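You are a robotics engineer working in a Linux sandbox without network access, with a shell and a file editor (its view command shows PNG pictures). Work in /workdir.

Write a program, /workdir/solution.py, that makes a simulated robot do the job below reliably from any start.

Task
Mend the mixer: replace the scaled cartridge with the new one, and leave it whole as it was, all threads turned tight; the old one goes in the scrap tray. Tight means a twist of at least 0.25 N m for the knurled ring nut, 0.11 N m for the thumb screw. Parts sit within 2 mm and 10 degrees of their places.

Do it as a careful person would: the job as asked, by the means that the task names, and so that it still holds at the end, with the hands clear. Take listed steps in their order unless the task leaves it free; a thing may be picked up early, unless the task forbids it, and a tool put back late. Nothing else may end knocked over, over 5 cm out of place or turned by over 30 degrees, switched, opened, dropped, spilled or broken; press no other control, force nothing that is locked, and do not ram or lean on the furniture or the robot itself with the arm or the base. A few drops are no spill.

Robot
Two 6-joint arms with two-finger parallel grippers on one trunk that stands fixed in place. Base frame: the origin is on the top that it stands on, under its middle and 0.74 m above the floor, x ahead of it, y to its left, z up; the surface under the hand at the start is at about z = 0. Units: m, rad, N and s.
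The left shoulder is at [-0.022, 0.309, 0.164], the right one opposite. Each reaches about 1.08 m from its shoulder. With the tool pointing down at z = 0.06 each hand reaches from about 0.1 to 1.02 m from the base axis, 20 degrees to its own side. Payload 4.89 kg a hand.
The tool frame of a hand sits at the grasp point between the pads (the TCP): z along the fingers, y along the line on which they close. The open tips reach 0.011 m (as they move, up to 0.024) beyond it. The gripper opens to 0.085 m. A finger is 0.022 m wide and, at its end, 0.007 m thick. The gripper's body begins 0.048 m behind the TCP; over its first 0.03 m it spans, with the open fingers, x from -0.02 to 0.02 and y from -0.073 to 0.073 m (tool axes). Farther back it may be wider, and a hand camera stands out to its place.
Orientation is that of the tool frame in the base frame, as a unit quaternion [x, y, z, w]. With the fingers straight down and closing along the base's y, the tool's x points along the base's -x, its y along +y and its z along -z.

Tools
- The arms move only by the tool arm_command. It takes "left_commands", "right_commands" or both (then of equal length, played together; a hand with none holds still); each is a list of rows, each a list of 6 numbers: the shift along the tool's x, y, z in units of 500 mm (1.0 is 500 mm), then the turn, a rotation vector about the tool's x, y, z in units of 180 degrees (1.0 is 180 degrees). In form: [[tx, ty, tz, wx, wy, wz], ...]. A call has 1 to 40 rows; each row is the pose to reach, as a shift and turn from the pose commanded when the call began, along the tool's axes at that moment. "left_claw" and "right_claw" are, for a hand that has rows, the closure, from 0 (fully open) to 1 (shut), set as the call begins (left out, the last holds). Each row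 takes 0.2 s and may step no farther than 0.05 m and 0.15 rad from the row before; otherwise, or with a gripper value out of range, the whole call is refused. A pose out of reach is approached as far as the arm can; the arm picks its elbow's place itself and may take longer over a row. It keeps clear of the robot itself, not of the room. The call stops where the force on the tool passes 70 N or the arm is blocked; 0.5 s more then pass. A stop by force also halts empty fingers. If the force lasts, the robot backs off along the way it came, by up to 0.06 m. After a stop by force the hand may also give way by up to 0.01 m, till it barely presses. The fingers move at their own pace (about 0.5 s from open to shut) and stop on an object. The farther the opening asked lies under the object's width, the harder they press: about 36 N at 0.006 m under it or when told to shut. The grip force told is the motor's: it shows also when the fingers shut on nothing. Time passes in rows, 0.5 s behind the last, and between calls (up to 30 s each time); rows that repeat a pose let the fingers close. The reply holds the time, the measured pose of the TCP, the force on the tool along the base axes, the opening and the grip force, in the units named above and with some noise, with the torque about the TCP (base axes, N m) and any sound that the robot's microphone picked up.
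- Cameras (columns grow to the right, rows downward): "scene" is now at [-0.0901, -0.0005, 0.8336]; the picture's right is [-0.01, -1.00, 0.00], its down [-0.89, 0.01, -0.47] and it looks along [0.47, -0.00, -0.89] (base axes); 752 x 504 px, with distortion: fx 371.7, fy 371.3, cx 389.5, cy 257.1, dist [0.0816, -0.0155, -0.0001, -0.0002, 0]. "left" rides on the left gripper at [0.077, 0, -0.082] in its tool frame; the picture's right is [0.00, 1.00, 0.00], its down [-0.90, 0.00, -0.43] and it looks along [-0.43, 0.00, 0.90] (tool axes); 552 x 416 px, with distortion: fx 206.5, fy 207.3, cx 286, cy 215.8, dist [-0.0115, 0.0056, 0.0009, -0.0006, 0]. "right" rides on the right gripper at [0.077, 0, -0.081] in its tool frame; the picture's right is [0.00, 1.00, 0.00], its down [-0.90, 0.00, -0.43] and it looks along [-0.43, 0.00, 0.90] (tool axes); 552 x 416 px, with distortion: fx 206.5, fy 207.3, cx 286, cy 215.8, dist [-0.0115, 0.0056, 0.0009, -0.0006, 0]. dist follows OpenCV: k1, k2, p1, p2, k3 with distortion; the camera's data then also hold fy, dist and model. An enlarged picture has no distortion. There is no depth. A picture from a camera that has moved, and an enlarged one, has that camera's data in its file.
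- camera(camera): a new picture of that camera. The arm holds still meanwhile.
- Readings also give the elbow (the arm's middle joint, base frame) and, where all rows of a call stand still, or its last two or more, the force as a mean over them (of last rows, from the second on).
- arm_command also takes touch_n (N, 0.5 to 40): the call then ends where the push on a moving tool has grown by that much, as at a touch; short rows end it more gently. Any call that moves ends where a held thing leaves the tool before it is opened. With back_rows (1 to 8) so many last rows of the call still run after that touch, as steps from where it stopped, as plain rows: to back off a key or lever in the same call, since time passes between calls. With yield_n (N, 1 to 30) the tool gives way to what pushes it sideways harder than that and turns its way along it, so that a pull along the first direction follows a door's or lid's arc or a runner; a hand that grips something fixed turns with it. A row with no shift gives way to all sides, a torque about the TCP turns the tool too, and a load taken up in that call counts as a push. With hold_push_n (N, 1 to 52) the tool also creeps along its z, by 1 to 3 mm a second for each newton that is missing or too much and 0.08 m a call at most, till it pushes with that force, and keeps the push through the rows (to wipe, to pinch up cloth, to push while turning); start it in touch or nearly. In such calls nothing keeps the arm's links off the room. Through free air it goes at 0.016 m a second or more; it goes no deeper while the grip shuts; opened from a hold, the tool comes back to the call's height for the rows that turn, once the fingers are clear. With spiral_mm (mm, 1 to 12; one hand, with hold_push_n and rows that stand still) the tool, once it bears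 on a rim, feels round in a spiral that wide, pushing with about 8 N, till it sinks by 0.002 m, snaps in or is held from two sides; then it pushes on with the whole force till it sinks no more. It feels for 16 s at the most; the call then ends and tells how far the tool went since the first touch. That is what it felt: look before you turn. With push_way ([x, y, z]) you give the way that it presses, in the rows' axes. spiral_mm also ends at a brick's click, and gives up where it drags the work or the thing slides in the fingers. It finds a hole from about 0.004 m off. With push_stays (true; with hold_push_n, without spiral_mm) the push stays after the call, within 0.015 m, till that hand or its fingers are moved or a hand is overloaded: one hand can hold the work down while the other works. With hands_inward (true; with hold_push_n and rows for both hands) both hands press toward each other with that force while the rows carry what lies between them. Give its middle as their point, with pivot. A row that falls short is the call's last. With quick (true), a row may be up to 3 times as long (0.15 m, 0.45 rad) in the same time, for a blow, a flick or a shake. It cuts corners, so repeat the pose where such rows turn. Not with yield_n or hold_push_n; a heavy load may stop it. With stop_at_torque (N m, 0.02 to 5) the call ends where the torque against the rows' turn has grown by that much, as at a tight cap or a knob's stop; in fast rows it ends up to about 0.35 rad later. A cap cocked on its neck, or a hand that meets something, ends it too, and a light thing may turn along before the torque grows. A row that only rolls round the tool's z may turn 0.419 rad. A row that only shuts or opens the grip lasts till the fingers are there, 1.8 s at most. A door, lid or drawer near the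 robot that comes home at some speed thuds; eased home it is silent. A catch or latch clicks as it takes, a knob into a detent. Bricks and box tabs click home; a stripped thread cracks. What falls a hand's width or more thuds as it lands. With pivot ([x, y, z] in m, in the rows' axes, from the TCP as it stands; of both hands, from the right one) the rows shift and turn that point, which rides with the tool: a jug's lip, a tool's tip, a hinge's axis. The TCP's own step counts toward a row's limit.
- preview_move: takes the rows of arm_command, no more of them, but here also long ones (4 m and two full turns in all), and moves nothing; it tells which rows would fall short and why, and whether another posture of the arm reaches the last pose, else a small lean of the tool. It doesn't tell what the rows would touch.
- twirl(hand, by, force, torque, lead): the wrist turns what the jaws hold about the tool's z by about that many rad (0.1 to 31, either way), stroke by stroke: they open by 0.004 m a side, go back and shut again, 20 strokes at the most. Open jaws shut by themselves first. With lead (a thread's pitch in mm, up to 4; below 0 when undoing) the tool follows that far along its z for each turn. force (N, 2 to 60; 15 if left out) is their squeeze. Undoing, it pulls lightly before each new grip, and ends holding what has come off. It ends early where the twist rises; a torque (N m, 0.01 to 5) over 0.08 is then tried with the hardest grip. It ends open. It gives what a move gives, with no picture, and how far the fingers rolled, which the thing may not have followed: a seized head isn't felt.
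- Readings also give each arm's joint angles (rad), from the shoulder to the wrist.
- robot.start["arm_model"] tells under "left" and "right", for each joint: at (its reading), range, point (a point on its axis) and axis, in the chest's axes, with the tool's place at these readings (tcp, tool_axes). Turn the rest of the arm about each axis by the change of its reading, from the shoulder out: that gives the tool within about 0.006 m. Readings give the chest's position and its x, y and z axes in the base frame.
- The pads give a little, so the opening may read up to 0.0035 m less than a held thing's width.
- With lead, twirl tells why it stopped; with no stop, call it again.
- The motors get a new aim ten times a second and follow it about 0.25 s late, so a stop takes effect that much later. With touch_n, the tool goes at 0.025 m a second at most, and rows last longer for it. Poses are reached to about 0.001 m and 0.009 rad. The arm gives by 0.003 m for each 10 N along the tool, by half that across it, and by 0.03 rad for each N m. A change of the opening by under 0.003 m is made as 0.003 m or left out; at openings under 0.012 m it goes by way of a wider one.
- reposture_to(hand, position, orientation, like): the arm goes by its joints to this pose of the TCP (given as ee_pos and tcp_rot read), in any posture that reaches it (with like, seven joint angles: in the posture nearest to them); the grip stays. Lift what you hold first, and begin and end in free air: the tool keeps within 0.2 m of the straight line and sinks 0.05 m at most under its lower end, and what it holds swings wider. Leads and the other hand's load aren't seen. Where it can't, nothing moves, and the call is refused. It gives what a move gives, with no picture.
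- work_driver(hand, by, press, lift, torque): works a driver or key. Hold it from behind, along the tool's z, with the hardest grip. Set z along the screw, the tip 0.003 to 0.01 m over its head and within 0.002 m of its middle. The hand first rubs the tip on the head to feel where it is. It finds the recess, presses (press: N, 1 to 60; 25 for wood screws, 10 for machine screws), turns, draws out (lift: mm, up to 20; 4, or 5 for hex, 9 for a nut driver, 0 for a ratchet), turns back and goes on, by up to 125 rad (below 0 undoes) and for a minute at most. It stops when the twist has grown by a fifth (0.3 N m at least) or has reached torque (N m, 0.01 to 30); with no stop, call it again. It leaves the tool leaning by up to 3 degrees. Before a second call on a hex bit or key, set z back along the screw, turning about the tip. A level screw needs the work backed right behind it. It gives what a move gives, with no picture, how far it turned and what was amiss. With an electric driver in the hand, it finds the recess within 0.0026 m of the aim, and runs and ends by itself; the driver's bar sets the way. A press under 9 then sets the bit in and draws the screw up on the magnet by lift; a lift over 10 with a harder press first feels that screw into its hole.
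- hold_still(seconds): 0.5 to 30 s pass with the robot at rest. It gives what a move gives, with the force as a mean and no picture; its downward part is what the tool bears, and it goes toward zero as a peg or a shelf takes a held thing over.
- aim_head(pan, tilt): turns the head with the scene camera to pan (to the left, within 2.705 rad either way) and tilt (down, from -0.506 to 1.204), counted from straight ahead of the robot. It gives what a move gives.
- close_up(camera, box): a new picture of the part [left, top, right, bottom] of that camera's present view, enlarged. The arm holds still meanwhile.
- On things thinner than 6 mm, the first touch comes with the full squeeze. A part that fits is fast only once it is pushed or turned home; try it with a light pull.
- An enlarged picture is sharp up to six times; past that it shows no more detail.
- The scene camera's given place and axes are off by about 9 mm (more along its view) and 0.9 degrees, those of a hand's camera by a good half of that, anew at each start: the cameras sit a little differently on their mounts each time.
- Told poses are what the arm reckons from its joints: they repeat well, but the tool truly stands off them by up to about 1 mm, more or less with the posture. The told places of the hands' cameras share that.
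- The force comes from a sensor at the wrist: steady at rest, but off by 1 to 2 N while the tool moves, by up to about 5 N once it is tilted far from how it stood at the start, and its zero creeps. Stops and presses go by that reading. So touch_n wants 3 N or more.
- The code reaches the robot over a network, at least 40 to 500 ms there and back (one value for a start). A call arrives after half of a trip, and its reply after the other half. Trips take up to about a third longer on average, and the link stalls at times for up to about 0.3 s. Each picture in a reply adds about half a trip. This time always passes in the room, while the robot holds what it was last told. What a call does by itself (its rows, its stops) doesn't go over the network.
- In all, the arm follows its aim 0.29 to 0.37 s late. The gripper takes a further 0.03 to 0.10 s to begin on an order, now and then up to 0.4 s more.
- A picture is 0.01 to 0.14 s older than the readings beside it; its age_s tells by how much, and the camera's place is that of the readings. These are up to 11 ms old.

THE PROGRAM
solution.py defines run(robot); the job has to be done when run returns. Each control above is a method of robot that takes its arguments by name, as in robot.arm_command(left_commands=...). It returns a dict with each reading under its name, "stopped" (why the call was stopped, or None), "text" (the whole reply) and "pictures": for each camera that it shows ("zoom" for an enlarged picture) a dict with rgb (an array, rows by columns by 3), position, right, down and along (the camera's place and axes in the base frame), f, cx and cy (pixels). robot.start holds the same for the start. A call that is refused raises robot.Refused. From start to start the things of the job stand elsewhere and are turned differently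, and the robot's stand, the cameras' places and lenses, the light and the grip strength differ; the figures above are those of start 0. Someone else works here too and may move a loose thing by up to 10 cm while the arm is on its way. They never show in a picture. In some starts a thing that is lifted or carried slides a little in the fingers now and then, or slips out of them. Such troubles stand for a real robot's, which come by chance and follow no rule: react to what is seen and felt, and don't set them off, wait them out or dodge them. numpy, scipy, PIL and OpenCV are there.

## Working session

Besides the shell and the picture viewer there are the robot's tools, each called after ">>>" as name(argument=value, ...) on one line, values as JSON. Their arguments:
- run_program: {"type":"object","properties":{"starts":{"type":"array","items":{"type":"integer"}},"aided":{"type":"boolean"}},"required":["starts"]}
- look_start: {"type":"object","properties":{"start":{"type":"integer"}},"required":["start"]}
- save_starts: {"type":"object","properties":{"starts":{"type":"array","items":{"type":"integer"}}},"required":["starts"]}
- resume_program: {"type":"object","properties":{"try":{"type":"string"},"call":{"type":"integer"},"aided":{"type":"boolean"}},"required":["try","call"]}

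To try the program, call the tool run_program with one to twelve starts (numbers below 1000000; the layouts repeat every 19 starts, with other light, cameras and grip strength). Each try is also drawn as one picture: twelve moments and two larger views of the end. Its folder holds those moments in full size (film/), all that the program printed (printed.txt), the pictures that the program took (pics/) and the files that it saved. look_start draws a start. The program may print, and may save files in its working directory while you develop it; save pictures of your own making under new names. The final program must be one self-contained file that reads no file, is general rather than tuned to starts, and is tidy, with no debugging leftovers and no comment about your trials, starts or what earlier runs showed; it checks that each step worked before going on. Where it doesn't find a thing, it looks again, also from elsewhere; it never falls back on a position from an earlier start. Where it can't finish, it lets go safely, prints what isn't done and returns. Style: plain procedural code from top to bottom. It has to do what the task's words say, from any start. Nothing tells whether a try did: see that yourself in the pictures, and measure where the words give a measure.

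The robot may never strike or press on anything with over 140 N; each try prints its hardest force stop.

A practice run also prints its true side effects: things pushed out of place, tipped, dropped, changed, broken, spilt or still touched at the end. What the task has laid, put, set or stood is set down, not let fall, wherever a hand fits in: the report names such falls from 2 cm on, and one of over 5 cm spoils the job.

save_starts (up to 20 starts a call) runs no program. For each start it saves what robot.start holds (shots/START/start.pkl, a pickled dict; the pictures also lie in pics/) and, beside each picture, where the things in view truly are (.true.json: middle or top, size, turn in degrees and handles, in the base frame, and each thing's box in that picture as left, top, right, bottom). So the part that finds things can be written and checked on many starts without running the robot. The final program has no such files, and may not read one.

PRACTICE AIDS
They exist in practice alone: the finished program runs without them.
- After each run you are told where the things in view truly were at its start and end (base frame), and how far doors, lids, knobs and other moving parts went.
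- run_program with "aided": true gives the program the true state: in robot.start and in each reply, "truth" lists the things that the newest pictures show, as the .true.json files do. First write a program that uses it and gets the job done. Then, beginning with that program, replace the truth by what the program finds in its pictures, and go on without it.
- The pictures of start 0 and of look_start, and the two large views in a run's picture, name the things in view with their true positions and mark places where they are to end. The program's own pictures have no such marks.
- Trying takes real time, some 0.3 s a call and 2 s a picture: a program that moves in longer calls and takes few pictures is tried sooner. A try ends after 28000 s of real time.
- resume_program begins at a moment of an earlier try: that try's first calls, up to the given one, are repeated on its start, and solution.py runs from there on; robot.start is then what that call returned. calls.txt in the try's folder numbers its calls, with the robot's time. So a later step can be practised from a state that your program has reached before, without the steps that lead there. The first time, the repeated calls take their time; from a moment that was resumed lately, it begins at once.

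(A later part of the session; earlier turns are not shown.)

```bash
cd /workdir && cat src/d_finding.py
```

```text
# ---------------------------------------------------------------- finding things

def begin(robot):
    state.update(robot=robot, reading=robot.start, held=None, lost={}, bases={}, cameras={}, fixes={}, table={}, aligned=set())
    where.clear()
    for hand in SIDE:
        state['bases'][hand] = np.array(robot.start['arm_model'][hand]['point'][0][:2])
        state['fixes'][hand] = np.zeros(6)
        pic = robot.start['pictures'][hand]
        state['cameras'][hand] = pic, np.linalg.inv(tool(hand)) @ camera_frame(pic)


def from_hand(hand, pic):
    """A picture with its camera placed by the hand's reading and by how the camera was found to sit."""
    T = tool(hand) @ state['cameras'][hand][1]
    return corrected(dict(pic, right=T[:3, 0], down=T[:3, 1], along=T[:3, 2], position=T[:3, 3]), state['fixes'][hand])


def picture(camera):
    pic = call('camera', camera=camera)['pictures'][camera]
    pic = from_hand(camera, pic) if camera in SIDE else corrected(pic, state['fixes'][camera])
    if camera not in state['table']:
        pixels = project(pic, np.insert(grid((0.25, 0), 0.25, 0.02), 2, 0, 1))
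        state['table'][camera] = np.median(pick_pixels(pic['rgb'], pixels[inside(pic, pixels)]), 0) + 4
    return dict(pic, table=state['table'][camera])


def close_up(hand, point, half):
    """An enlarged picture of what lies within half of a point."""
    pic = from_hand(hand, state['cameras'][hand][0])
    size = np.array(pic['rgb'].shape[1::-1])
    span = size * np.clip(half / pixel_size(pic, point) / size[1], 0.09, 0.5)
    middle = np.clip(project(pic, point), span, size - span)
    box = [int(value) for value in np.r_[middle - span, middle + span]]
    return dict(from_hand(hand, call('close_up', camera=hand, box=box)['pictures']['zoom']), table=state['table'][hand])


def mixer_shape(whole):
    """The outline and the blocks of the mixer, in its own frame: whole, or without its lever."""
    top = [THINGS[name] for name in ('lever', 'thumb screw') if whole]
    edges = [THINGS['mixer']['edges']] + [moved(frame(z=thing['seat']), thing['edges']) for thing in top]
    return np.vstack(edges), THINGS['mixer']['blocks'] + [box + thing['seat'] * UP for thing in top for box in thing['blocks'][::2]]


def align_camera(hand):
    """Looks at the mixer from four sides, which tells both how the hand's camera sits and where the mixer stands."""
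    edges, blocks = mixer_shape(on_mixer('lever'))
    T = where['mixer']
    travel(hand, stand_at(hand, T[:3, 3] + 0.34 * UP) + 2.4 * TURNED, 0.085)
    score, T = search(picture(hand), edges, 0, grid(T[:2, 3], 0.06, 0.006), 0.006, yaw_of(T) + np.radians([-8, 0, 8]))
    if score < 0.2:
        raise Setback('the mixer is not where it seemed to be')
    pics, places = [], []
    for turn in (2.4, 0.8, -0.8, -2.4):
        travel(hand, stand_at(hand, T[:3, 3] + 0.275 * UP) + turn * TURNED)
        pics.append(close_up(hand, T[:3, 3] + 0.16 * UP, 0.085))
        places.append(search(pics[-1], edges, 0, grid(T[:2, 3], 0.021, 0.003), 0.003, [yaw_of(T)])[1][:2, 3])
    T = frame(*np.mean(places, 0), 0, yaw_of(T))
    shown = [edges[unhidden(pic, moved(T, edges), T, blocks)] for pic in pics]
    q, share = fit(lambda q: [(corrected(pic, q[:6]), moved(frame(q[6], q[7], 0, q[8]), part)) for pic, part in zip(pics, shown)],
                   [0] * 6 + [*T[:2, 3], yaw_of(T)], [0.004, 0.004, 0.01, 0.01, 0.01, 0.01, 0.01, 0.01, 0.05], (0.008, 0.005, 0.003, 0.002, 0.001, 0.001))
    if share < 0.35:
        raise Setback('the pictures of the mixer do not agree')
    state['fixes'][hand] = state['fixes'][hand] + q[:6]
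    state['aligned'].add(hand)
    return frame(q[6], q[7], 0, q[8])


def table_places(step=0.006):
    return np.stack(np.meshgrid(np.arange(-0.1, 0.8, step), np.arange(-0.7, 0.7, step)), -1).reshape(-1, 2)


def match(pic, name, level, places, step):
    """The best match (score, frame) of a thing that has its middle over one of these places."""
    edges, turns = THINGS[name]['edges'], THINGS[name]['turns']
    shift = frame(*-edges[:, :2].mean(0))
    score, T = search(pic, moved(shift, edges), level, places, step, np.arange(turns) * 2 * math.pi / turns)
    return score, T @ shift


def spot(pic, names, places, marked=True, least=0.25):
    """Looks for a thing in any of these lies, at those of the places that are marked in the picture, and notes where it is."""
    thing, matches = THINGS[names[0]], []
    marked = (marked & ~coloured(pic, 'table')).astype(np.uint8)
    if 'colour' in thing:
        marked &= coloured(pic, thing['colour'])
    width = 3 + 2 * int(0.014 / np.median(pixel_size(pic, np.insert(places, 2, 0, 1))))
    pic, marked = dict(pic, marked=cv2.dilate(marked, np.ones((7, 7))) > 0), cv2.dilate(marked, np.ones((width, width))) > 0
    for name in names:
        middles = np.insert(places, 2, 0.5 * THINGS[name]['edges'][:, 2].max(), 1)
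        pixels = project(pic, middles)
        middles = middles[inside(pic, pixels) & pick_pixels(marked, pixels)]
        for other in where.keys() - set(names):
            middles = middles[unhidden(pic, middles, where[other], THINGS[other]['blocks'])]
        if len(middles):
            matches.append((*match(pic, name, 0, middles[:, :2], 0.006), name))
    score, T, name = max(matches, key=lambda entry: entry[0], default=(0, None, None))
    if score > least:
        where[name] = T
    return score > least


def turned_to_arrow(pic, T):
    """Of the four ways that a cartridge's square stem allows, the one in which its red arrow points along x."""
    arrow = np.array([(x, y * (0.0125 - x), 0.062) for x in np.linspace(0.0062, 0.0105, 5) for y in np.linspace(-0.55, 0.55, 5)])
    red, ways, scores = coloured(pic, 'red'), [T @ frame(yaw=k * math.pi / 2) for k in range(4)], []
    for way in ways:
        points = carry(way, arrow)
        points = points[unhidden(pic, points + 0.003 * UP, way, [column(0.007, 0.066, 0.087)])]
        scores.append(2 * pick_pixels(red, project(pic, points)).sum() - len(points))
    return ways[int(np.argmax(scores))]


def measure(hand, part, wary=False):
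    """Measures where and how a part lies near where it is thought to be, warily apart from other things. Tells whether it is there."""
    thought = lie_of(part)
    middle, fits = middle_of(thought), []
    pic, level = close_up(hand, middle, 0.085 if part == 'lever' else 0.07), ground(middle)
    if wary:
        pic['marked'] = unexplained(pic, [thought], 0.002)
    leeway = [0.003, 0.003, 0.004, 0.3, 0.1, 0.1] if level else [0.003, 0.003, 0.0003, 0.3, 0.001, 0.001]
    for name in lies(part):
        edges = THINGS[name]['edges']
        T = match(pic, name, level, grid(middle, 0.027, 0.003), 0.003)[1]
        if name.endswith('cartridge'):
            T = search(pic, edges, level, grid(T[:2, 3], 0.003, 0.003), 0.003, np.radians(np.arange(0, 90, 6)))[1]
        T = T @ frame(*fit(lambda q: [(pic, moved(T @ frame(*q), edges))], [0] * 6, leeway, (0.002, 0.001, 0.001, 0.0007, 0.0005))[0])
        fits.append((likeness(pic, edges, T) + 0.02 * (name == thought) + 0.03 * name.endswith('upside down'), name, T))
    score, name, T = max(fits, key=lambda entry: entry[0])
    del where[thought]
    if score > 0.35:
        where[name] = turned_to_arrow(pic, T) if name.endswith('cartridge') else T
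    else:
        state['lost'][part] = middle
    return score > 0.35


def measure_on_mixer(hand, name):
    """The frame of the topmost part on the mixer, and its likeness there."""
    edges, T = THINGS[name]['edges'], seat(name)
    pic = close_up(hand, carry(T, edges[:, :3].mean(0)), 0.06 if name == 'lever' else 0.045)
    rise = sweep(pic, edges, [frame(z=T[2, 3] + z, yaw=yaw_of(T)) for z in np.arange(-0.002, 0.012, 0.001)], T[None, :2, 3], 0.0015)[0][1][2, 3] - T[2, 3]
    T = T @ frame(*fit(lambda q: [(pic, moved(T @ frame(*q), edges))], [0, 0, rise, 0, 0, 0], [0.0004, 0.0004, 0.003, 0.05, 0.01, 0.01], (0.002, 0.001, 0.0007))[0])
    return turned_to_arrow(pic, T) if 'cartridge' in name else T, likeness(pic, edges, T)


def measure_in_hand():
    """Measures how the held part lies in the jaws: it may have slid along the pads or turned between them."""
    held = state['held']
    edges = THINGS[held['name']]['edges']
    pic = close_up(held['hand'], carry(tool(held['hand']) @ held['grasp'], edges[:, :3].mean(0)), 0.06 if 'lever' in held['name'] else 0.05)
    T, pads = tool(held['hand']), frame(z=PADS)

    def lying(q):
        return T @ pads @ frame(*q[:3], 0, q[3]) @ np.linalg.inv(pads) @ held['grasp'] @ frame(yaw=q[4])

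    trials = [(x, 0, z, pitch, 0) for x in np.arange(-0.012, 0.013, 0.0015) for z in np.arange(-0.006, 0.01, 0.003) for pitch in np.arange(-0.3, 0.31, 0.1)]
    poses = [lying(trial) for trial in trials]
    best = sweep(pic, edges[::2], poses, np.zeros((1, 2)), 0.002)[0][1]
    guess = trials[int(np.argmin([abs(pose - best).sum() for pose in poses]))]
    turn = 0.1 if held['name'].endswith('cartridge') else 1e-4
    firm, loose = [0.001, 0.0003, 0.0002, 0.002, turn], [0.003, 0.0003, 0.003, 0.1, turn]
    fits = [fit(lambda q: [(pic, moved(lying(q), edges))], start, leeway, (0.002, 0.0015, 0.001, 0.0007)) for start, leeway in (([0] * 5, firm), ([0] * 5, loose), (guess, loose))]
    q, share = fits[int(np.argmax([fits[0][1] + 0.1, fits[1][1], fits[2][1]]))]
    if share > 0.3:
        held['grasp'] = np.linalg.inv(T) @ lying(q)


def hands():
    """The hands in the order in which they are tried, each with its camera aligned."""
    for hand in SIDE:
        if hand not in state['aligned']:
            align_camera(hand)
        yield hand


def hover(hand, place, heights, side=0.0):
    """Takes the open hand over a place, with its camera as far as may be on the side away from the mixer. Tells whether it could."""
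    away = place[:2] - where['mixer'][:2, 3]
    for height in heights:
        for turn in (0, 0.5, -0.5, 1, -1, 1.5, -1.5):
            stand = stand_at(hand, (*place[:2], height), math.atan2(-away[1], -away[0]) + side + turn)
            if stand[1] > 0.2 and arm_room(hand, stand_frame(hand, stand), 0.085) > 0.02 and in_reach(hand, stand, 0.085):
                travel(hand, stand, 0.085)
                return True
    return False


def views(last):
    """Pictures in which to look for a thing, each with the pixels where it may be: the head's, then the hand's from several places."""
    park()
    pic = state['overview'] = picture('scene')
    yield pic, abs(tones(pic, 1.0) - tones(state['first view'], 1.0)).max(2) > 0.15
    round_mixer = where['mixer'][:3, 3] + circle(0.15, 0, count=4)[:, :3]
    for place in [last, *round_mixer, *np.array([(0.2, -0.3), (0.4, -0.2), (0.45, 0.2), (0.3, 0.55)])]:
        if hover('left', place, (0.3, 0.36)):
            pic = picture('left')
            yield pic, (np.arange(len(pic['rgb'])) < 0.57 * len(pic['rgb']))[:, None]


def seek(part):
    """Looks for a loose thing from afar, and then from close by at whatever may be it. Tells whether it was found."""
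    places = table_places()
    for pic, marked in views(state['lost'].get(part, where['mixer'][:3, 3])):
        marked = marked & unexplained(pic, [], 0.008)
        for _ in range(3):
            if not spot(pic, lies(part), places, marked, 0.15):
                break
            middle = middle_of(lie_of(part))
            if part == 'scrap tray' or next((measure(hand, part, True) for hand in hands() if hover(hand, middle, (0.16, 0.2, 0.24, 0.28))), False):
                return True
            where.pop(lie_of(part), None)
            places = places[np.linalg.norm(places - middle[:2], axis=1) > 0.02]
    return False


def far_edge(pic):
    """How far ahead the table ends."""
    ahead = np.arange(0.3, 1.2, 0.01)
    points = np.stack(np.meshgrid(ahead, np.arange(-0.6, 0.6, 0.02), 0, indexing='ij'), -1)
    return ahead[pick_pixels(coloured(pic, 'table'), project(pic, points)).mean((1, 2)) > 0.2].max(initial=0)


def survey():
    where.clear()
    state['fixes']['scene'] = np.zeros(6)
    park()
    call('aim_head', pan=0.0, tilt=1.15)
    pic = picture('scene')
    places = table_places(0.012)
    ahead = places[(places[:, 0] > 0.08) & (abs(places[:, 1]) < 0.5)]
    score, rough = search(pic, mixer_shape(True)[0], 0, ahead, 0.012, np.arange(24) * math.pi / 12)
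    card_score, card = search(pic, THINGS['leaflet']['edges'], 0, table_places(0.02), 0.02, np.radians(np.arange(-48, 49, 8)))
    if min(score, card_score) < 0.2:
        raise Setback('the mixer and its leaflet are not to be seen')
    where.update({'leaflet': card, 'wall': frame(max(far_edge(pic) - 0.01, card[0, 3] + 0.1))})
    loose = ['scrap tray', 'new cartridge']
    for name in loose:
        spot(pic, [name], table_places())
    where['mixer'] = rough
    where.update({name: seat(name) for name in ('thumb screw', 'lever', 'shroud', 'ring nut', 'old cartridge')})
    mixer = align_camera('left')
    shift = (mixer - rough)[:3, 3]
    for name in where:
        where[name] = mixer @ frame(z=THINGS[name].get('seat', 0)) if name == 'mixer' or on_mixer(name) else frame(*shift) @ where[name]
    where.update({'trunk': frame(), **{hand + ' base': frame(*state['bases'][hand]) for hand in SIDE}})
    state['fixes']['scene'] = np.r_[shift @ camera_frame(pic)[:3, :3], 0, 0, 0]
    state['first view'] = state['overview'] = corrected(pic, state['fixes']['scene'])
    for name in loose:
        if name not in where and not seek(name):
            raise Setback(f'the {name} is nowhere to be seen')


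def follow(pic, name, doubt):
    """Notes where a thing is now, if a picture shows it farther from its place than the camera may be wrong."""
    last = where[name]
    if not spot(pic, [name], grid(last[:2, 3], 0.132, 0.006)) or np.linalg.norm((where[name] - last)[:2, 3]) < doubt:
        where[name] = last


def look_round():
    """Looks with the head whether someone has moved the tray or the new cartridge."""
    pic = picture('scene')
    for name in ('scrap tray', 'new cartridge'):
        if name in where and not on_mixer(name):
            follow(pic, name, 0.015)
```

```bash
cd /workdir && cat src/e_job.py
```

```text
# ---------------------------------------------------------------- taking and setting down

LEAN = -0.52  # of a hand that is to tip a part by a quarter turn, or to keep clear of something


def grasp_frame(name, T, turn, lean):
    """The tool frame that grasps a part at T, with the fingertips just off the ground."""
    thing = THINGS[name]
    tips = 0.011 - 0.013 * (thing['width'] / 0.085) ** 2
    height = max(thing['grasp'] - PADS, tips * math.cos(lean) + 0.011 * abs(math.sin(lean)) + 0.0015)
    return frame(*T[:3, 3], yaw_of(T)) @ frame(0, 0, height, turn, lean) @ frame(z=PADS) @ FLIP


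def serves(hand, name, turn, lean):
    """Tells whether a grasp lets a part be tipped into its next lie or, if it has none, be put where it belongs."""
    if 'next' in THINGS[name]:
        return lean < LEAN / 2 and (THINGS[name]['turns'] == 1 or math.cos(turn) > 0)
    seated = stand_at(hand, where['mixer'][:3, 3], yaw_of(where['mixer']) + turn)
    return lean > LEAN / 2 and (name not in ('lever', 'new cartridge') or abs(seated[3] - seated[0]) < 2.8)


def grasp_stand(hand, name, T, any_grasp=True):
    """The best stand in which the hand grasps a part at T, or None: one that serves, with most room round the arm."""
    thing, now, options = THINGS[name], stand_now(hand), []
    for turn in now[3] - yaw_of(T) + np.arange(24) * math.pi / 12 if thing['turns'] == 1 else (0, math.pi):
        for lean in (0, LEAN):
            good, goal = serves(hand, name, turn, lean), grasp_frame(name, T, turn, lean)
            if good or any_grasp:
                gap = min(arm_room(hand, frame(z=z) @ goal, thing['opening'], [name], T[2, 3] + 0.008) for z in (0, 0.045))
                stand = stand_of(hand, goal)
                if gap > 0.006:
                    options.append((good, min(gap, 0.04) - 0.003 * abs(stand[3] - stand[0] - now[3] + now[0]), tuple(stand)))
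    return next((np.array(stand) for *_, stand in sorted(options, reverse=True) if in_reach(hand, np.array(stand), thing['opening'])), None)


def grasp(hand, name, goal):
    """Lowers the open hand round a part and shuts it."""
    height = lower(hand, goal)
    if height < 0.005:
        if height > 0.001:
            lift(hand, 0.002)
        if on_mixer(name):
            bring_to_centre(hand)
        else:
            jaws(hand, 0)
        if holds(hand, name):
            return
        jaws(hand, THINGS[name]['opening'])
    state['missed'] = THINGS[name].get('part', name)
    state['lost'][state['missed']] = where.pop(name)[:3, 3]
    lift(hand, 0.04)
    raise Setback(f'the fingers did not get the {name}')


def note_held(hand, name):
    """Notes how a part lies in the hand that has grasped it, and what it is to become when it is put down."""
    thing, T = THINGS[name], where.pop(name)
    if thing['turns'] == 1 and 'next' in thing:
        T = T @ frame(yaw=yaw_of(tool(hand)) - yaw_of(T))
    relative = np.linalg.inv(tool(hand)) @ T
    relative[1, 3] = 0
    good = serves(hand, name, yaw_of(np.linalg.inv(relative)), lean_of(tool(hand)))
    held = state['held'] = {'hand': hand, 'name': name, 'grasp': relative, 'serves': good, 'becomes': name, 'tip': np.eye(4)}
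    if good and 'next' in thing:
        held.update(becomes=thing['next'], tip=THINGS[thing['next']].get('rest', np.eye(4)) @ np.linalg.inv(thing['rest']))


def take_from_table(hand, part):
    """Picks a part off the table. Tells whether this hand could get at it."""
    measured = False
    for _ in range(8):
        if not lie_of(part) and not seek(part):
            raise Setback(f'the {part} is nowhere to be seen')
        name = lie_of(part)
        stand = grasp_stand(hand, name, where[name])
        if stand is None:
            return False
        goal = stand_frame(hand, stand)
        if measured and math.dist(goal[:2, 3], read(hand, 'ee_pos')[:2]) < 0.005 and abs(stand - stand_now(hand))[3:].max() < 0.1:
            grasp(hand, name, goal)
            note_held(hand, name)
            lift(hand, 0.025)
            return True
        travel(hand, stand + 0.045 * HIGHER, THINGS[name]['opening'])
        measured = measure(hand, part)
    raise Setback(f'the {part} could not be measured')


def holding(goal):
    """The tool frame that puts the held part at the frame goal."""
    return goal @ state['held']['tip'] @ np.linalg.inv(state['held']['grasp'])


def goal_at(hand, place, twist):
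    """The frame at a place where the held part comes to be with the wrist turned so far from its middle."""
    return frame(*place, stand_at(hand, place)[3] + twist - yaw_of(holding(np.eye(4))))


def can_put(hand, goal, gap):
    T, opening = holding(goal), THINGS[state['held']['name']]['opening']
    return arm_room(hand, T, opening) > gap and in_reach(hand, stand_of(hand, T), None)


def over(hand, goal, height):
    """Carries the held part over the frame goal, and returns the tool frame that would put it there."""
    travel(hand, stand_of(hand, holding(goal)) + height * HIGHER)
    measure_in_hand()
    return holding(goal)


def release(hand, T):
    held, state['held'] = state['held'], None
    where[held['becomes']] = T
    jaws(hand, THINGS[held['name']]['opening'])


def set_down(hand, goal):
    name = state['held']['name']
    if lower(hand, over(hand, goal, 0.045), 0.005, 0.006) > 0.008:
        lift(hand, 0.04)
        raise Setback(f'something is in the way of the {name}')
    release(hand, goal)
    lift(hand, 0.045)


def free_place(hand):
    """A frame on the bare table, near the mixer, where the held part can be set down and taken up again."""
    name, pic, places = state['held']['becomes'], state['overview'], table_places(0.02)
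    bare = cv2.erode(coloured(pic, 'table').astype(np.uint8), np.ones((3, 3))) > 0
    for place in places[np.argsort(np.linalg.norm(places - where['mixer'][:2, 3], axis=1))]:
        if not 0.3 < np.linalg.norm(place - state['bases'][hand]) < 0.7 or room(np.array([(*place, 0, 0.02)])) < 0.06:
            continue
        for twist in (0, -math.pi / 2, math.pi / 2):
            T = goal_at(hand, (*place, 0), twist)
            feet = hull(name, T) * (1, 1, 0, 0)
            pixels = project(pic, (feet[:, None, :3] + circle(0.04, 0, count=8)[:, :3]).reshape(-1, 3))
            if room(feet) > 0.06 and (inside(pic, pixels) & pick_pixels(bare, pixels)).mean() > 0.98:
                if can_put(hand, T, 0.035) and grasp_stand(hand, name, T, False) is not None:
                    return T
    raise Setback(f'there is no free place for the {name}')


def pick_up(part):
    """Takes a part from the table. One that lies askew or in a tight place is tipped or moved until it can be grasped as it should."""
    for _ in range(8):
        if not state['held'] and not any(take_from_table(hand, part) for hand in hands()):
            raise Setback(f'neither hand can get at the {part}')
        held = state['held']
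        if held['serves'] and ('next' not in THINGS[held['name']] or held['becomes'] == 'thumb screw'):
            return
        set_down(held['hand'], free_place(held['hand']))
    raise Setback(f'the {part} does not come to stand upright')


# ---------------------------------------------------------------- work on the mixer

def wrist_turn():
    """How far the left wrist is turned from its middle."""
    now = stand_now('left')
    return now[3] - now[0]


def stand_over(name, turn, rise=0.0):
    """The stand in which the left hand grasps a part on the mixer, with the wrist turned so far from its middle."""
    return stand_at('left', seat(name)[:3, 3] + (THINGS[name]['grasp'] + rise) * UP) + turn * TURNED


def rise_of(name):
    """How far over its seat a part on the mixer is."""
    return where[name][2, 3] - THINGS[name]['seat']


def look_at_mixer(name, height, least=0.35):
    """Looks at the topmost part from over it, and notes where it is. Tells whether it is there."""
    stand = stand_over(name, np.clip(wrist_turn(), -2.8, 2.8))
    travel('left', (*stand[:2], max(stand[2] + 0.03, height), *stand[3:]), THINGS[name]['opening'])
    T, score = measure_on_mixer('left', name)
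    if score > least:
        where[name] = T
    return score > least


def locate(part):
    """Finds a part again that was lost: first on the mixer, if it was last there and the fingers have not missed it there, then on the table."""
    if not state['held'] and not lie_of(part):
        axis = where['mixer'][:3, 3]
        likely = math.dist(state['lost'].get(part, axis)[:2], axis[:2]) < 0.06 and part != state.pop('missed', None)
        if not (likely and look_at_mixer(part, 0.275) or seek(part) or look_at_mixer(part, 0.26)):
            raise Setback(f'the {part} is nowhere to be seen')


def feel_axis():
    """Grips the thumb screw two ways, which draws the hand onto the mixer's axis."""
    ways, levels = [], []
    for turn in (-STROKE / 2 + math.pi / 2, -STROKE / 2):
        stand = stand_over('thumb screw', turn)
        if ways:
            order('left', rows_for(0, math.pi / 2, 4))
        else:
            travel('left', stand + 0.03 * HIGHER, THINGS['thumb screw']['opening'])
        grasp('left', 'thumb screw', stand_frame('left', stand))
        ways.append(tool('left')[:2, 1])
        levels.append(ways[-1] @ read('left', 'ee_pos')[:2])
        jaws('left', THINGS['thumb screw']['opening'])
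    shift = frame(*(np.linalg.solve(ways, levels) - where['mixer'][:2, 3]))
    if np.linalg.norm(shift[:3, 3]) > 0.004:
        raise Setback('the thumb screw is not where it was seen')
    where.update({name: shift @ T for name, T in where.items() if name == 'mixer' or on_mixer(name)})


def regrip(name, roll):
    jaws('left', THINGS[name]['opening'])
    order('left', rows_for(0, roll, 1 + int(abs(roll) / 0.41)))


def unscrew(name):
    """Turns a part until a light pull shows it free, and ends holding it."""
    thing, risen = THINGS[name], np.clip(rise_of(name), 0, THINGS[name]['thread'])
    stand = stand_over(name, -STROKE / 2, risen)
    if np.abs(stand - stand_now('left')).max() > 0.03:
        travel('left', stand + 0.035 * HIGHER, thing['opening'])
    grasp('left', name, stand_frame('left', stand))
    for _ in range(12):
        rise = min(thing['pitch'] * STROKE / (2 * math.pi), thing['thread'] - risen)
        risen += rise
        order('left', rows_for(rise, -STROKE, 14) + rows_for(rise, -STROKE, 1) * 2)
        before = read('left', 'force')[2]
        if risen > 0.7 * thing['thread']:
            order('left', rows_for(0.003, 0, 2) + rows_for(0.003, 0, 1) * 2)
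            if before - read('left', 'force')[2] < 3.5 and holds('left', name):
                return
            order('left', rows_for(-0.003, 0, 1))
        regrip(name, STROKE)
        jaws('left', 0)
    raise Setback(f'the {name} does not come off')


def loosen_screw():
    locate('thumb screw')
    feel_axis()
    unscrew('thumb screw')
    order('left', rows_for(-0.005, 0, 4), touch_n=3)
    jaws('left', THINGS['thumb screw']['opening'])
    lift('left', 0.02)


def take_from_mixer(name):
    thing = THINGS[name]
    if 'pitch' in thing:
        unscrew(name)
        where[name] = frame(z=thing['thread'] + 0.003) @ seat(name)
    else:
        turn = np.clip(wrist_turn(), -2.0, 2.0)
        if name == 'lever':
            turn = near(yaw_of(seat(name)) - stand_over(name, 0)[0], 0, math.pi)
        stand = stand_over(name, turn, rise_of(name))
        travel('left', stand + 0.04 * HIGHER, thing['opening'])
        grasp('left', name, stand_frame('left', stand))
    note_held('left', name)
    if name == 'lever':
        where.pop('thumb screw', None)
    if order('left', rows_for(0.012, 0, 4), touch_n=40):
        release('left', seat(name))
        raise Setback(f'the {name} is stuck')
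    lift('left', 0.2 - thing['seat'] if 'cartridge' not in name else 0.05)


def take(part):
    """Gets a part into a hand, and tells which."""
    locate(part)
    if on_mixer(part):
        take_from_mixer(part)
    else:
        pick_up(part)
    return state['held']['hand']


def take_off(part):
    locate(part)
    if on_mixer(part):
        take_from_mixer(part)
    if state['held']:
        look_round()
        set_down('left', free_place('left'))


def tray_place(hand):
    """A frame in the tray, as near to its middle as may be, where the held part can be set down."""
    for x, y in sorted(((x, y) for x in np.linspace(-0.045, 0.045, 7) for y in (-0.025, 0, 0.025)), key=lambda place: math.hypot(*place)):
        place = carry(where['scrap tray'], (x, y, 0.004))
        for twist in sorted(np.linspace(-2.7, 2.7, 19), key=abs):
            T = goal_at(hand, place, twist)
            if math.dist(place[:2], state['bases'][hand]) > 0.23 and room(hull(state['held']['name'], T)) > 0.008 and can_put(hand, T, 0.012):
                return T
    raise Setback('the scrap tray is out of reach')


def scrap(part):
    """Sets a part down in the tray. One that has fallen into it is set down anew, if the hand can get at it."""
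    locate(part)
    name = lie_of(part)
    if not name or not in_tray(middle_of(name)) or grasp_stand('left', name, where[name]) is not None:
        hand = take(part)
        look_round()
        travel(hand, stand_of(hand, holding(tray_place(hand))) + 0.08 * HIGHER)
        follow(picture(hand), 'scrap tray', 0)
        set_down(hand, tray_place(hand))
        if not measure(hand, part) or not in_tray(middle_of(lie_of(part))):
            raise Setback(f'the {part} is not seen in the tray')


def push(hand, force, rows=None, **options):
    """Presses straight down."""
    order(hand, rows or [STILL] * 6, hold_push_n=force, push_way=(-tool(hand)[2, :3]).tolist(), **options)


def slide_on(hand, name):
    """Lowers the held part onto its seat, or onto the mouth of its thread, and lets go of it there."""
    thing, keyed = THINGS[name], name in ('lever', 'new cartridge')
    goal = frame(z=thing.get('thread', 0)) @ seat(name)
    if not keyed:
        goals = [goal_at(hand, goal[:3, 3], twist) for twist in (STROKE / 2 if name == 'ring nut' else 0, -1.5, 1.5, -2.5, 2.5)]
        goal = next((T for T in goals if in_reach(hand, stand_of(hand, holding(T)), None)), goals[0])
    T = over(hand, goal, max(0.207 - goal[2, 3], 0.03) if 'cartridge' not in name else thing['entry'] + 0.02)

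    def height():
        return read(hand, 'ee_pos')[2] - T[2, 3]

    lower(hand, T, thing['entry'] - thing.get('thread', 0) + 0.004, 0.002)
    for remedy in ('spiral', 'wiggle', 'spiral', None):
        last = math.inf
        while last - height() > 0.002 and height() > 0.002:
            last = height()
            push(hand, 8)
        if height() < 0.003:
            push(hand, thing['push'])
            release(hand, goal)
            return lift(hand, 0.04)
        if remedy == 'spiral':
            push(hand, 8, [STILL] * 2, spiral_mm=4)
        elif remedy == 'wiggle' and keyed:
            push(hand, 6, [[0, 0, 0, 0, 0, 0.12 * math.sin(k * math.pi / 10) / math.pi] for k in range(1, 21)])
    lift(hand, thing['entry'] - height() + 0.015)
    raise Setback(f'the {name} does not go on')


def press_home(name):
    """Presses on a part with both fingertips, so that it snaps on."""
    stand = stand_over(name, np.clip(wrist_turn(), -2.8, 2.8), 0.018)
    travel('left', stand + 0.015 * HIGHER, 0.034)
    lower('left', stand_frame('left', stand), 0.007, 0.003)
    push('left', 32)
    lift('left', 0.04)


def tighten(name, twist):
    """Turns a part on by a little, and tells whether it then bore this twist."""
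    if wrist_turn() < -0.8:
        regrip(name, -2.0)
    stopped = call('twirl', hand='left', by=1.5, force=30, torque=twist, lead=THINGS[name]['pitch'] * 1000)['stopped']
    return 'rose to the torque' in (stopped or '')


def screw_down(name):
    """Runs a part down its thread, slowly toward the end, and turns it tight."""
    thing, lead, stalls = THINGS[name], THINGS[name]['pitch'] / (2 * math.pi), 0
    stand = stand_over(name, STROKE / 2, np.clip(rise_of(name), 0, thing['thread']))
    if np.abs(stand - stand_now('left')).max() > 0.03:
        travel('left', stand + 0.03 * HIGHER, thing['opening'])
    grasp('left', name, stand_frame('left', stand))
    for _ in range(12):
        left, sink = max(rise_of(name), 0), lead * STROKE
        stalled = order('left', rows_for(-min(sink, left), STROKE, 14 if left > 1.3 * sink else 28), stop_at_torque=thing['drag'])
        where[name] = frame(z=-min(lead * (STROKE / 2 - wrist_turn() + 1.5 * stalled), left)) @ where[name]
        if stalled and tighten(name, thing['twists'][min(stalls, 2)]):
            return jaws('left', thing['opening'])
        stalls = stalls + 1 if stalled else 0
        regrip(name, wrist_turn() - STROKE / 2)
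        jaws('left', 0)
    raise Setback(f'the {name} does not get tight')


def check_seated(name):
    del where[name]
    state['lost'].pop(name, None)
    if not look_at_mixer(name, 0.232, 0.2):
        raise Setback(f'the {name} is not seen on the mixer')
    turn = yaw_of(np.linalg.inv(seat(name)) @ where[name]) if name in ('lever', 'new cartridge') else 0
    if abs(rise_of(name)) > (0.0012 if name == 'shroud' else 0.002) or abs(turn) > 0.1:
        raise Setback(f'the {name} does not sit as it should')
    where[name] = seat(name)


def put_on(name):
    locate(name)
    if name != 'thumb screw' or not on_mixer(name):
        slide_on(take(name), name)
    if 'pitch' in THINGS[name]:
        screw_down(name)
    if name == 'shroud':
        press_home(name)
    check_seated(name)


# ---------------------------------------------------------------- the job

STEPS = [
    ('find the mixer, the scrap tray and the new cartridge', survey, ()),
    ('undo the thumb screw', loosen_screw, ()),
    ('take off the lever', take_off, ('lever',)),
    ('take off the shroud', take_off, ('shroud',)),
    ('take off the ring nut', take_off, ('ring nut',)),
    ('put the old cartridge in the scrap tray', scrap, ('old cartridge',)),
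    ('fit the new cartridge', put_on, ('new cartridge',)),
    ('fit the ring nut and turn it tight', put_on, ('ring nut',)),
    ('fit the shroud', put_on, ('shroud',)),
    ('fit the lever', put_on, ('lever',)),
    ('turn the thumb screw tight', put_on, ('thumb screw',))]


def get_clear():
    """Lifts the hands off whatever they have met."""
    for hand in SIDE:
        if read(hand, 'ee_pos')[2] < 0.26:
            if not state['held']:
                jaws(hand, min(read(hand, 'width') + 0.012, 0.085))
            lift(hand, 0.03)


def tidy_up():
    """Sets down what is still held, and parks the arms."""
    if state['held']:
        hand = state['held']['hand']
        set_down(hand, free_place(hand))
    park()


def attempt(words, step, arguments):
    """Does a step, and begins it anew after a setback. Tells whether it got done."""
    for tried in range(4):
        try:
            if tried:
                get_clear()
            step(*arguments)
            return True
        except (Setback, state['robot'].Refused) as reason:
            print(f'While trying to {words}: {reason}.')
    return False


def run(robot):
    begin(robot)
    left = list(STEPS)
    while left and attempt(*left[0]):
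        del left[0]
    attempt('get the hands clear', tidy_up, ())
    print('Not done: ' + '; '.join(words for words, *_ in left) + '.' if left else 'The mixer is mended.')
```

```bash
cd /workdir && cat dev/build.sh dev/ed.py dev/trace.py dev/x3.py dev/x4.py dev/tr.sh dev/m.sh; ls dev; ls; ls runs 2>/dev/null | tail -30
```

```text
#!/bin/bash
cd /workdir; cat src/[a-e]_*.py > lib.py; cat lib.py "$@" > solution.py; python3 -m py_compile solution.py; wc -l lib.py
A='/workdir/src/a_vision.py';B='/workdir/src/b_things.py';C='/workdir/src/c_motion.py';D='/workdir/src/d_finding.py';J='/workdir/src/e_job.py';TR='/workdir/dev/trace.py'
def sub(f,a,b,n=1):
    s=open(f).read(); assert a in s,(f,a); open(f,'w').write(s.replace(a,b,n))
def func(f,name,text):
    """replace a whole top-level function"""
    import re
    s=open(f).read(); m=re.search(r'^def '+name+r'\(.*?(?=^\S|\Z)',s.replace('def '+name+'(','def '+name+'(',1),re.S|re.M)
    i=s.index('\ndef '+name+'(')+1; m=re.search(r'\n\n\n\S|\Z',s[i:]); j=i+m.start()
    open(f,'w').write(s[:i]+text.strip('\n')+(s[j:] if s[j:] else '\n'))


# ---- dev tracing
import pickle as _pk, time as _tm, functools as _ft
np.set_printoptions(precision=4, suppress=True, linewidth=200)
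_LOG = []
def _say(*a):
    _LOG.append(' '.join(str(x) for x in a))
def _flush():
    open('trace.txt', 'w').write('\n'.join(_LOG) + '\n')
    _pk.dump(_DATA, open('data.pkl', 'wb'))
_DATA = []
_call = call
_N = [0]
_STD = ('time', 'left_', 'right_', 'chest', 'head pan')
def call(control, **a):
    r = _call(control, **a); _N[0] += 1
    hand = a.get('hand') or ('right' if 'right_commands' in a else 'left')
    opt = {k: (len(v) if k.endswith('commands') else round(v, 3) if isinstance(v, float) else v) for k, v in a.items()}
    opt = ' '.join(f"{k.replace('left_', '').replace('right_', 'R').replace('commands', 'n')}={v}" for k, v in opt.items())
    if 'left_ee_pos' in r:
        T = tool(hand)
        ex = ' | '.join(l for l in r['text'].split('\n') if l and not l.startswith(_STD) and l != r['stopped'] and 'joints allow' not in l)
        _say(f"  #{_N[0]} t={r['time']} {control[:3]} {opt} p={np.round(T[:3,3]*1000,1)} y={math.degrees(yaw_of(T)):.1f}{f' l={math.degrees(lean_of(T)):.0f}' if abs(lean_of(T)) > .03 else ''} F={r[hand+'_force']} Tz={r[hand+'_wrist_torque'][2]} w={r[hand+'_width']} g={r[hand+'_grip_force']}", (r['stopped'] or '').replace('stopped in ','').replace(' (left hand)','').replace('the force on the tool changed by as much as was asked','TOUCH').split('; the commanded')[0][:150], ex[:250])
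    elif control == 'preview_move':
        _say(f"  #{_N[0]} preview", r['text'][:150])
    else:
        tr = {t['name']: (t.get('centre') or t.get('top'), t['yaw'], t.get('tilt'), t.get('foot_top_z')) for t in r.get('truth', []) if t['name'] != 'leaflet'}
        _say(f"  #{_N[0]} {control} {a['camera']}", ' '.join(f"{k}:{np.round(np.array(v[0])*1000).astype(int)}y{v[1]:.0f}t{v[2] or 0:.0f}" for k, v in tr.items() if any(_SHORT.get(k, k) in s for s in _STACK_NAMES())))
        _DATA.append(dict(n=_N[0], where={k: v.copy() for k, v in where.items()}, held=dict(state['held']) if state['held'] else None, fixes=dict(state['fixes']), tools={h: tool(h) for h in SIDE}, camera=a['camera'], truth=r.get('truth'), caller=_STACK[-1] if _STACK else None))
    return r
def _fmt(x):
    if isinstance(x, np.ndarray) and x.shape == (4, 4):
        return f"<{np.round(x[:3,3]*1000,1)} yaw {math.degrees(yaw_of(x)):.1f} tilt {math.degrees(math.acos(min(1,abs(x[2,2])))):.1f}>"
    if isinstance(x, tuple): return '(' + ', '.join(_fmt(v) for v in x) + ')'
    if isinstance(x, float): return f'{x:.4f}'
    if isinstance(x, dict): return '{..}'
    if isinstance(x, np.ndarray) and x.size > 12: return '[..]'
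    return str(x)
_STACK = []
_SHORT = {'mixer lever': 'lever', 'chrome shroud': 'shroud', 'scaled cartridge': 'old cartridge', 'knurled ring nut': 'ring nut'}
def _STACK_NAMES(): return {x for s in _STACK for x in s} | ({state['held']['name']} if state['held'] else set())
def _wrap(name, args=True):
    f = globals()[name]
    @_ft.wraps(f)
    def g(*a, **k):
        if args: _say(name, *[_fmt(x) for x in a if isinstance(x, str)])
        _STACK.append((name,) + tuple(x for x in a if isinstance(x, str)) + tuple(x[0] for x in a if isinstance(x, list) and isinstance(x[0], str)))
        try:
            r = f(*a, **k)
        except Setback as e:
            _say('  SETBACK in', name, e); raise
        finally:
            _STACK.pop()
        extra = ''
        if name in ('measure', 'spot'):
            _l = lie_of(a[1] if name == 'measure' else THINGS[a[1][0]].get('part', a[1][0]))
            if _l: extra = _l + ' ' + _fmt(where[_l])
        if name == 'measure_in_hand': extra = _fmt(state['held']['grasp']) + ' world ' + _fmt(tool(state['held']['hand']) @ state['held']['grasp'])
        if name == 'feel_axis': extra = _fmt(where['mixer'])
        if r is not None or extra: _say('   ->', name, _fmt(r), extra)
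        return r
    globals()[name] = g
for _n in 'align_camera spot seek measure measure_on_mixer measure_in_hand take_from_table set_down free_place feel_axis unscrew take_from_mixer slide_on screw_down press_home check_seated hover'.split(): _wrap(_n)
for _n in 'fit search likeness'.split(): _wrap(_n, False)
def _keep(name):
    f = globals()[name]
    def g(*a):
        p = f(*a); _DATA[-1]['seen'] = {k: v for k, v in p.items() if k != 'rgb'}; return p
    globals()[name] = g
_keep('picture'); _keep('close_up')
_run = run
def run(robot):
    try:
        _run(robot)
    finally:
        _flush()
        print('calls', _N[0], 'time', state['reading']['time'])

# ---- dev: let go of things at random, to practise the recovery
_order = order
_DROP = {'p': 0.22, 'parts': None, 'per_step': 1, 'step': None, 'n': 0}
def order(hand, rows, opening=None, **options):
    held = state['held']
    if 'rng' not in _DROP:
        _DROP['rng'] = np.random.default_rng(int(state['robot'].start['pictures']['scene']['rgb'].sum()) % 100000)
    rng = _DROP['rng']
    rows = np.array(rows, float)
    if held and not options and opening is None and np.linalg.norm(rows[-1, :3]) > 0.04 and _DROP['n'] < _DROP['per_step'] and (not _DROP['parts'] or any(p in held['name'] for p in _DROP['parts'])) and rng.random() < _DROP['p']:
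        _DROP['n'] += 1
        k = int(rng.integers(1, len(rows)))
        frames = [tool(hand) @ np.r_[np.c_[Rotation.from_rotvec(r[3:] * math.pi).as_matrix(), r[:3] * 0.5], [[0, 0, 0, 1]]] for r in rows]
        _order(hand, rows[:k])
        _say('DROP', held['name'], _fmt(tool(hand) @ held['grasp']), _STACK)
        print('DROP', held['name'], _fmt(tool(hand) @ held['grasp']))
        rest = rows_to(hand, frames[k:k + 3])
        return _order(hand, rest, min(THINGS[held['name']]['width'] + 0.008, 0.085))
    return _order(hand, rows, opening, **options)
_attempt = attempt
def attempt(*a):
    _DROP['n'] = 0
    _say('STEP', a[0])
    return _attempt(*a)

_lies = lies
_FAKE = {}
def lies(part): return [_FAKE[part]] if part in _FAKE and part + ' fake' in where else [n for n in _lies(part) if 'fake' not in n]
def _retip(part, entry):
    fake = part + ' fake'
    if part not in _FAKE:
        real = lie_of(part)
        add_lie(part, 'fake', *entry); _FAKE[part] = fake
        if real == 'shroud': THINGS[fake]['turns'] = 1
        where[fake] = where.pop(real) @ THINGS[real].get('rest', np.eye(4)) @ np.linalg.inv(THINGS[fake]['rest'])
    while lie_of(part) in (None, fake):
        locate(part)
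        if lie_of(part) not in (None, fake):
            del _FAKE[part]; return
        if not state['held'] and not take_from_table('left', part): raise Setback('no grasp')
        set_down('left', free_place('left'))
    del THINGS[fake], _FAKE[part]
    for side in (0, 1.6, -1.6):
        if lie_of(part) and hover('left', middle_of(lie_of(part)), (0.16, 0.2, 0.24), side):
            keep = dict(where)
            measure('left', part)
            where.clear(); where.update(keep)
_L0 = (180, 180, (0.07, 0, 0.0165), 0.0165, 0.033, 'on end')
def _again(part):
    where.pop(lie_of(part), None); seek(part)
def _back(part):
    pick_up(part); set_down(state['held']['hand'], free_place(state['held']['hand']))
STEPS[4:4] = [
    ('shroud on edge', _retip, ('shroud', (180, 180, (0, 0, 0.0115), 0.0115, 0.058, 'on edge'))),
    ('shroud upside down', _retip, ('shroud', (-90, 180, (0, 0, 0.013), 0.0287, 0.058, 'upside down'))),
    ('seek shroud', _again, ('shroud',)),
    ('lever on end', _retip, ('lever', _L0)),
    ('lever on side', _retip, ('lever', (-90, -90, (0.07, 0, 0.0165), 0.0955, 0.008, 'on its left'))),
    ('seek lever', _again, ('lever',)),
    ('lever back', _back, ('lever',)),
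    ('shroud back', _back, ('shroud',))]
STEPS[12:] = []
#!/bin/bash
# tr.sh run from-pattern [lines]
awk -v p="$2" 'f||$0~p{f=1;print}' /workdir/runs/$1/trace.txt | grep -v 'preview every' | sed 's/ g=[0-9.]*//; s/ arm / /; s/  */ /g; s/, /,/g; s/claw=/c/; s/hold_push_n/push/; s/touch_n=4 //' | cut -c1-${4:-170} | head -n ${3:-200}
#!/bin/bash
# compact view of the finding
awk -v p="$2" 'f||$0~p{f=1;print}' /workdir/runs/$1/trace.txt | grep -E "^STEP|DROP|SETBACK|close_up|camera|likeness|-> measure|^set_down|-> spot|-> free_place|-> take_from|heard|left the tool" | sed 's/  */ /g' | awk '/likeness/{printf " L%s", $3; next} /close_up|camera/{printf "\n%s", $0; next} /-> (measure|spot)/{printf " %s", $0; next} {printf "\n%s", $0}' | sed 's/close_up left//; s/-> measure_in_hand None/IH/; s/-> measure//' | cut -c1-${4:-220} | head -n ${3:-200}
base.py
build.sh
e1.py
e10.py
e11.py
e12.py
e13.py
e14.py
e15.py
e16.py
e17.py
e18.py
e19.py
e2.py
e20.py
e21.py
e22.py
e23.py
e24.py
e3.py
e4.py
e5.py
e6.py
e7.py
e8.py
e9.py
ed.py
lib.sh
m.sh
mk.sh
mont.py
show.py
slides.py
src_028
tr.sh
trace.py
truth.py
util.py
x1.py
x2.py
x3.py
x4.py
z.sh
__pycache__
dev
lib.py
m1.png
m2.png
pics
runs
shots
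solution.py
src
start0
t1.py
t2.py
t3.py
t4.py
t5.py
t6.py
t7.py
t8.py
t9.py
026_start10
026_start13
026_start2
026_start4
026_start6
026_start7
026_start9
027_start10
027_start13
028_start10
028_start13
028_start16
028_start18
028_start2
028_start5
029_start0
029_start16
029_start2
030_start101
030_start102
030_start103
030_start104
030_start105
030_start106
031_start107
031_start108
032_start107
032_start109
033_start109
033_start110
```

```bash
cd /workdir && ls runs/033_start109 runs/033_start109/pics | head -30; cat dev/show.py dev/truth.py
```

```text
runs/033_start109:
calls.txt
data.pkl
film
film.png
pics
printed.txt
solution.py
trace.txt

runs/033_start109/pics:
000_left.json
000_left.png
000_right.json
000_right.png
000_scene.json
000_scene.png
005_scene.json
005_scene.png
009_left.json
009_left.png
011_zoom.json
011_zoom.png
014_zoom.json
014_zoom.png
017_zoom.json
017_zoom.png
020_zoom.json
020_zoom.png
075_scene.json
import sys; sys.path.insert(0,'/workdir/dev')
from util import *
# show.py cols run:n,n,n run:n ...
ims=[]
for a in sys.argv[2:]:
    run,ns=a.split(':'); ns=[int(n) for n in ns.split(',')]
    R={r['n']:r for r in recs(run)}
    for n in ns:
        im=cv2.resize(R[n]['raw']['rgb'],(552,416),interpolation=cv2.INTER_AREA); cv2.putText(im,f'{run}:{n}',(5,20),0,0.6,(255,255,0),1); ims.append(im)
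tile(ims,int(sys.argv[1]))
import sys,pickle,numpy as np
# truth.py run name... : how the truth of things changes over the pictures
D=pickle.load(open(f'/workdir/runs/{sys.argv[1]}/data.pkl','rb')); last={}
for r in D:
    for t in r['truth'] or []:
        if any(k in t['name'] for k in sys.argv[2:]):
            c=np.array(t.get('centre') or t.get('top'))
            if t['name'] not in last or np.abs(c-last[t['name']]).max()>0.0025: print(r['n'],r['caller'],t['name'],c,t['yaw'],t.get('tilt'))
            last[t['name']]=c
```

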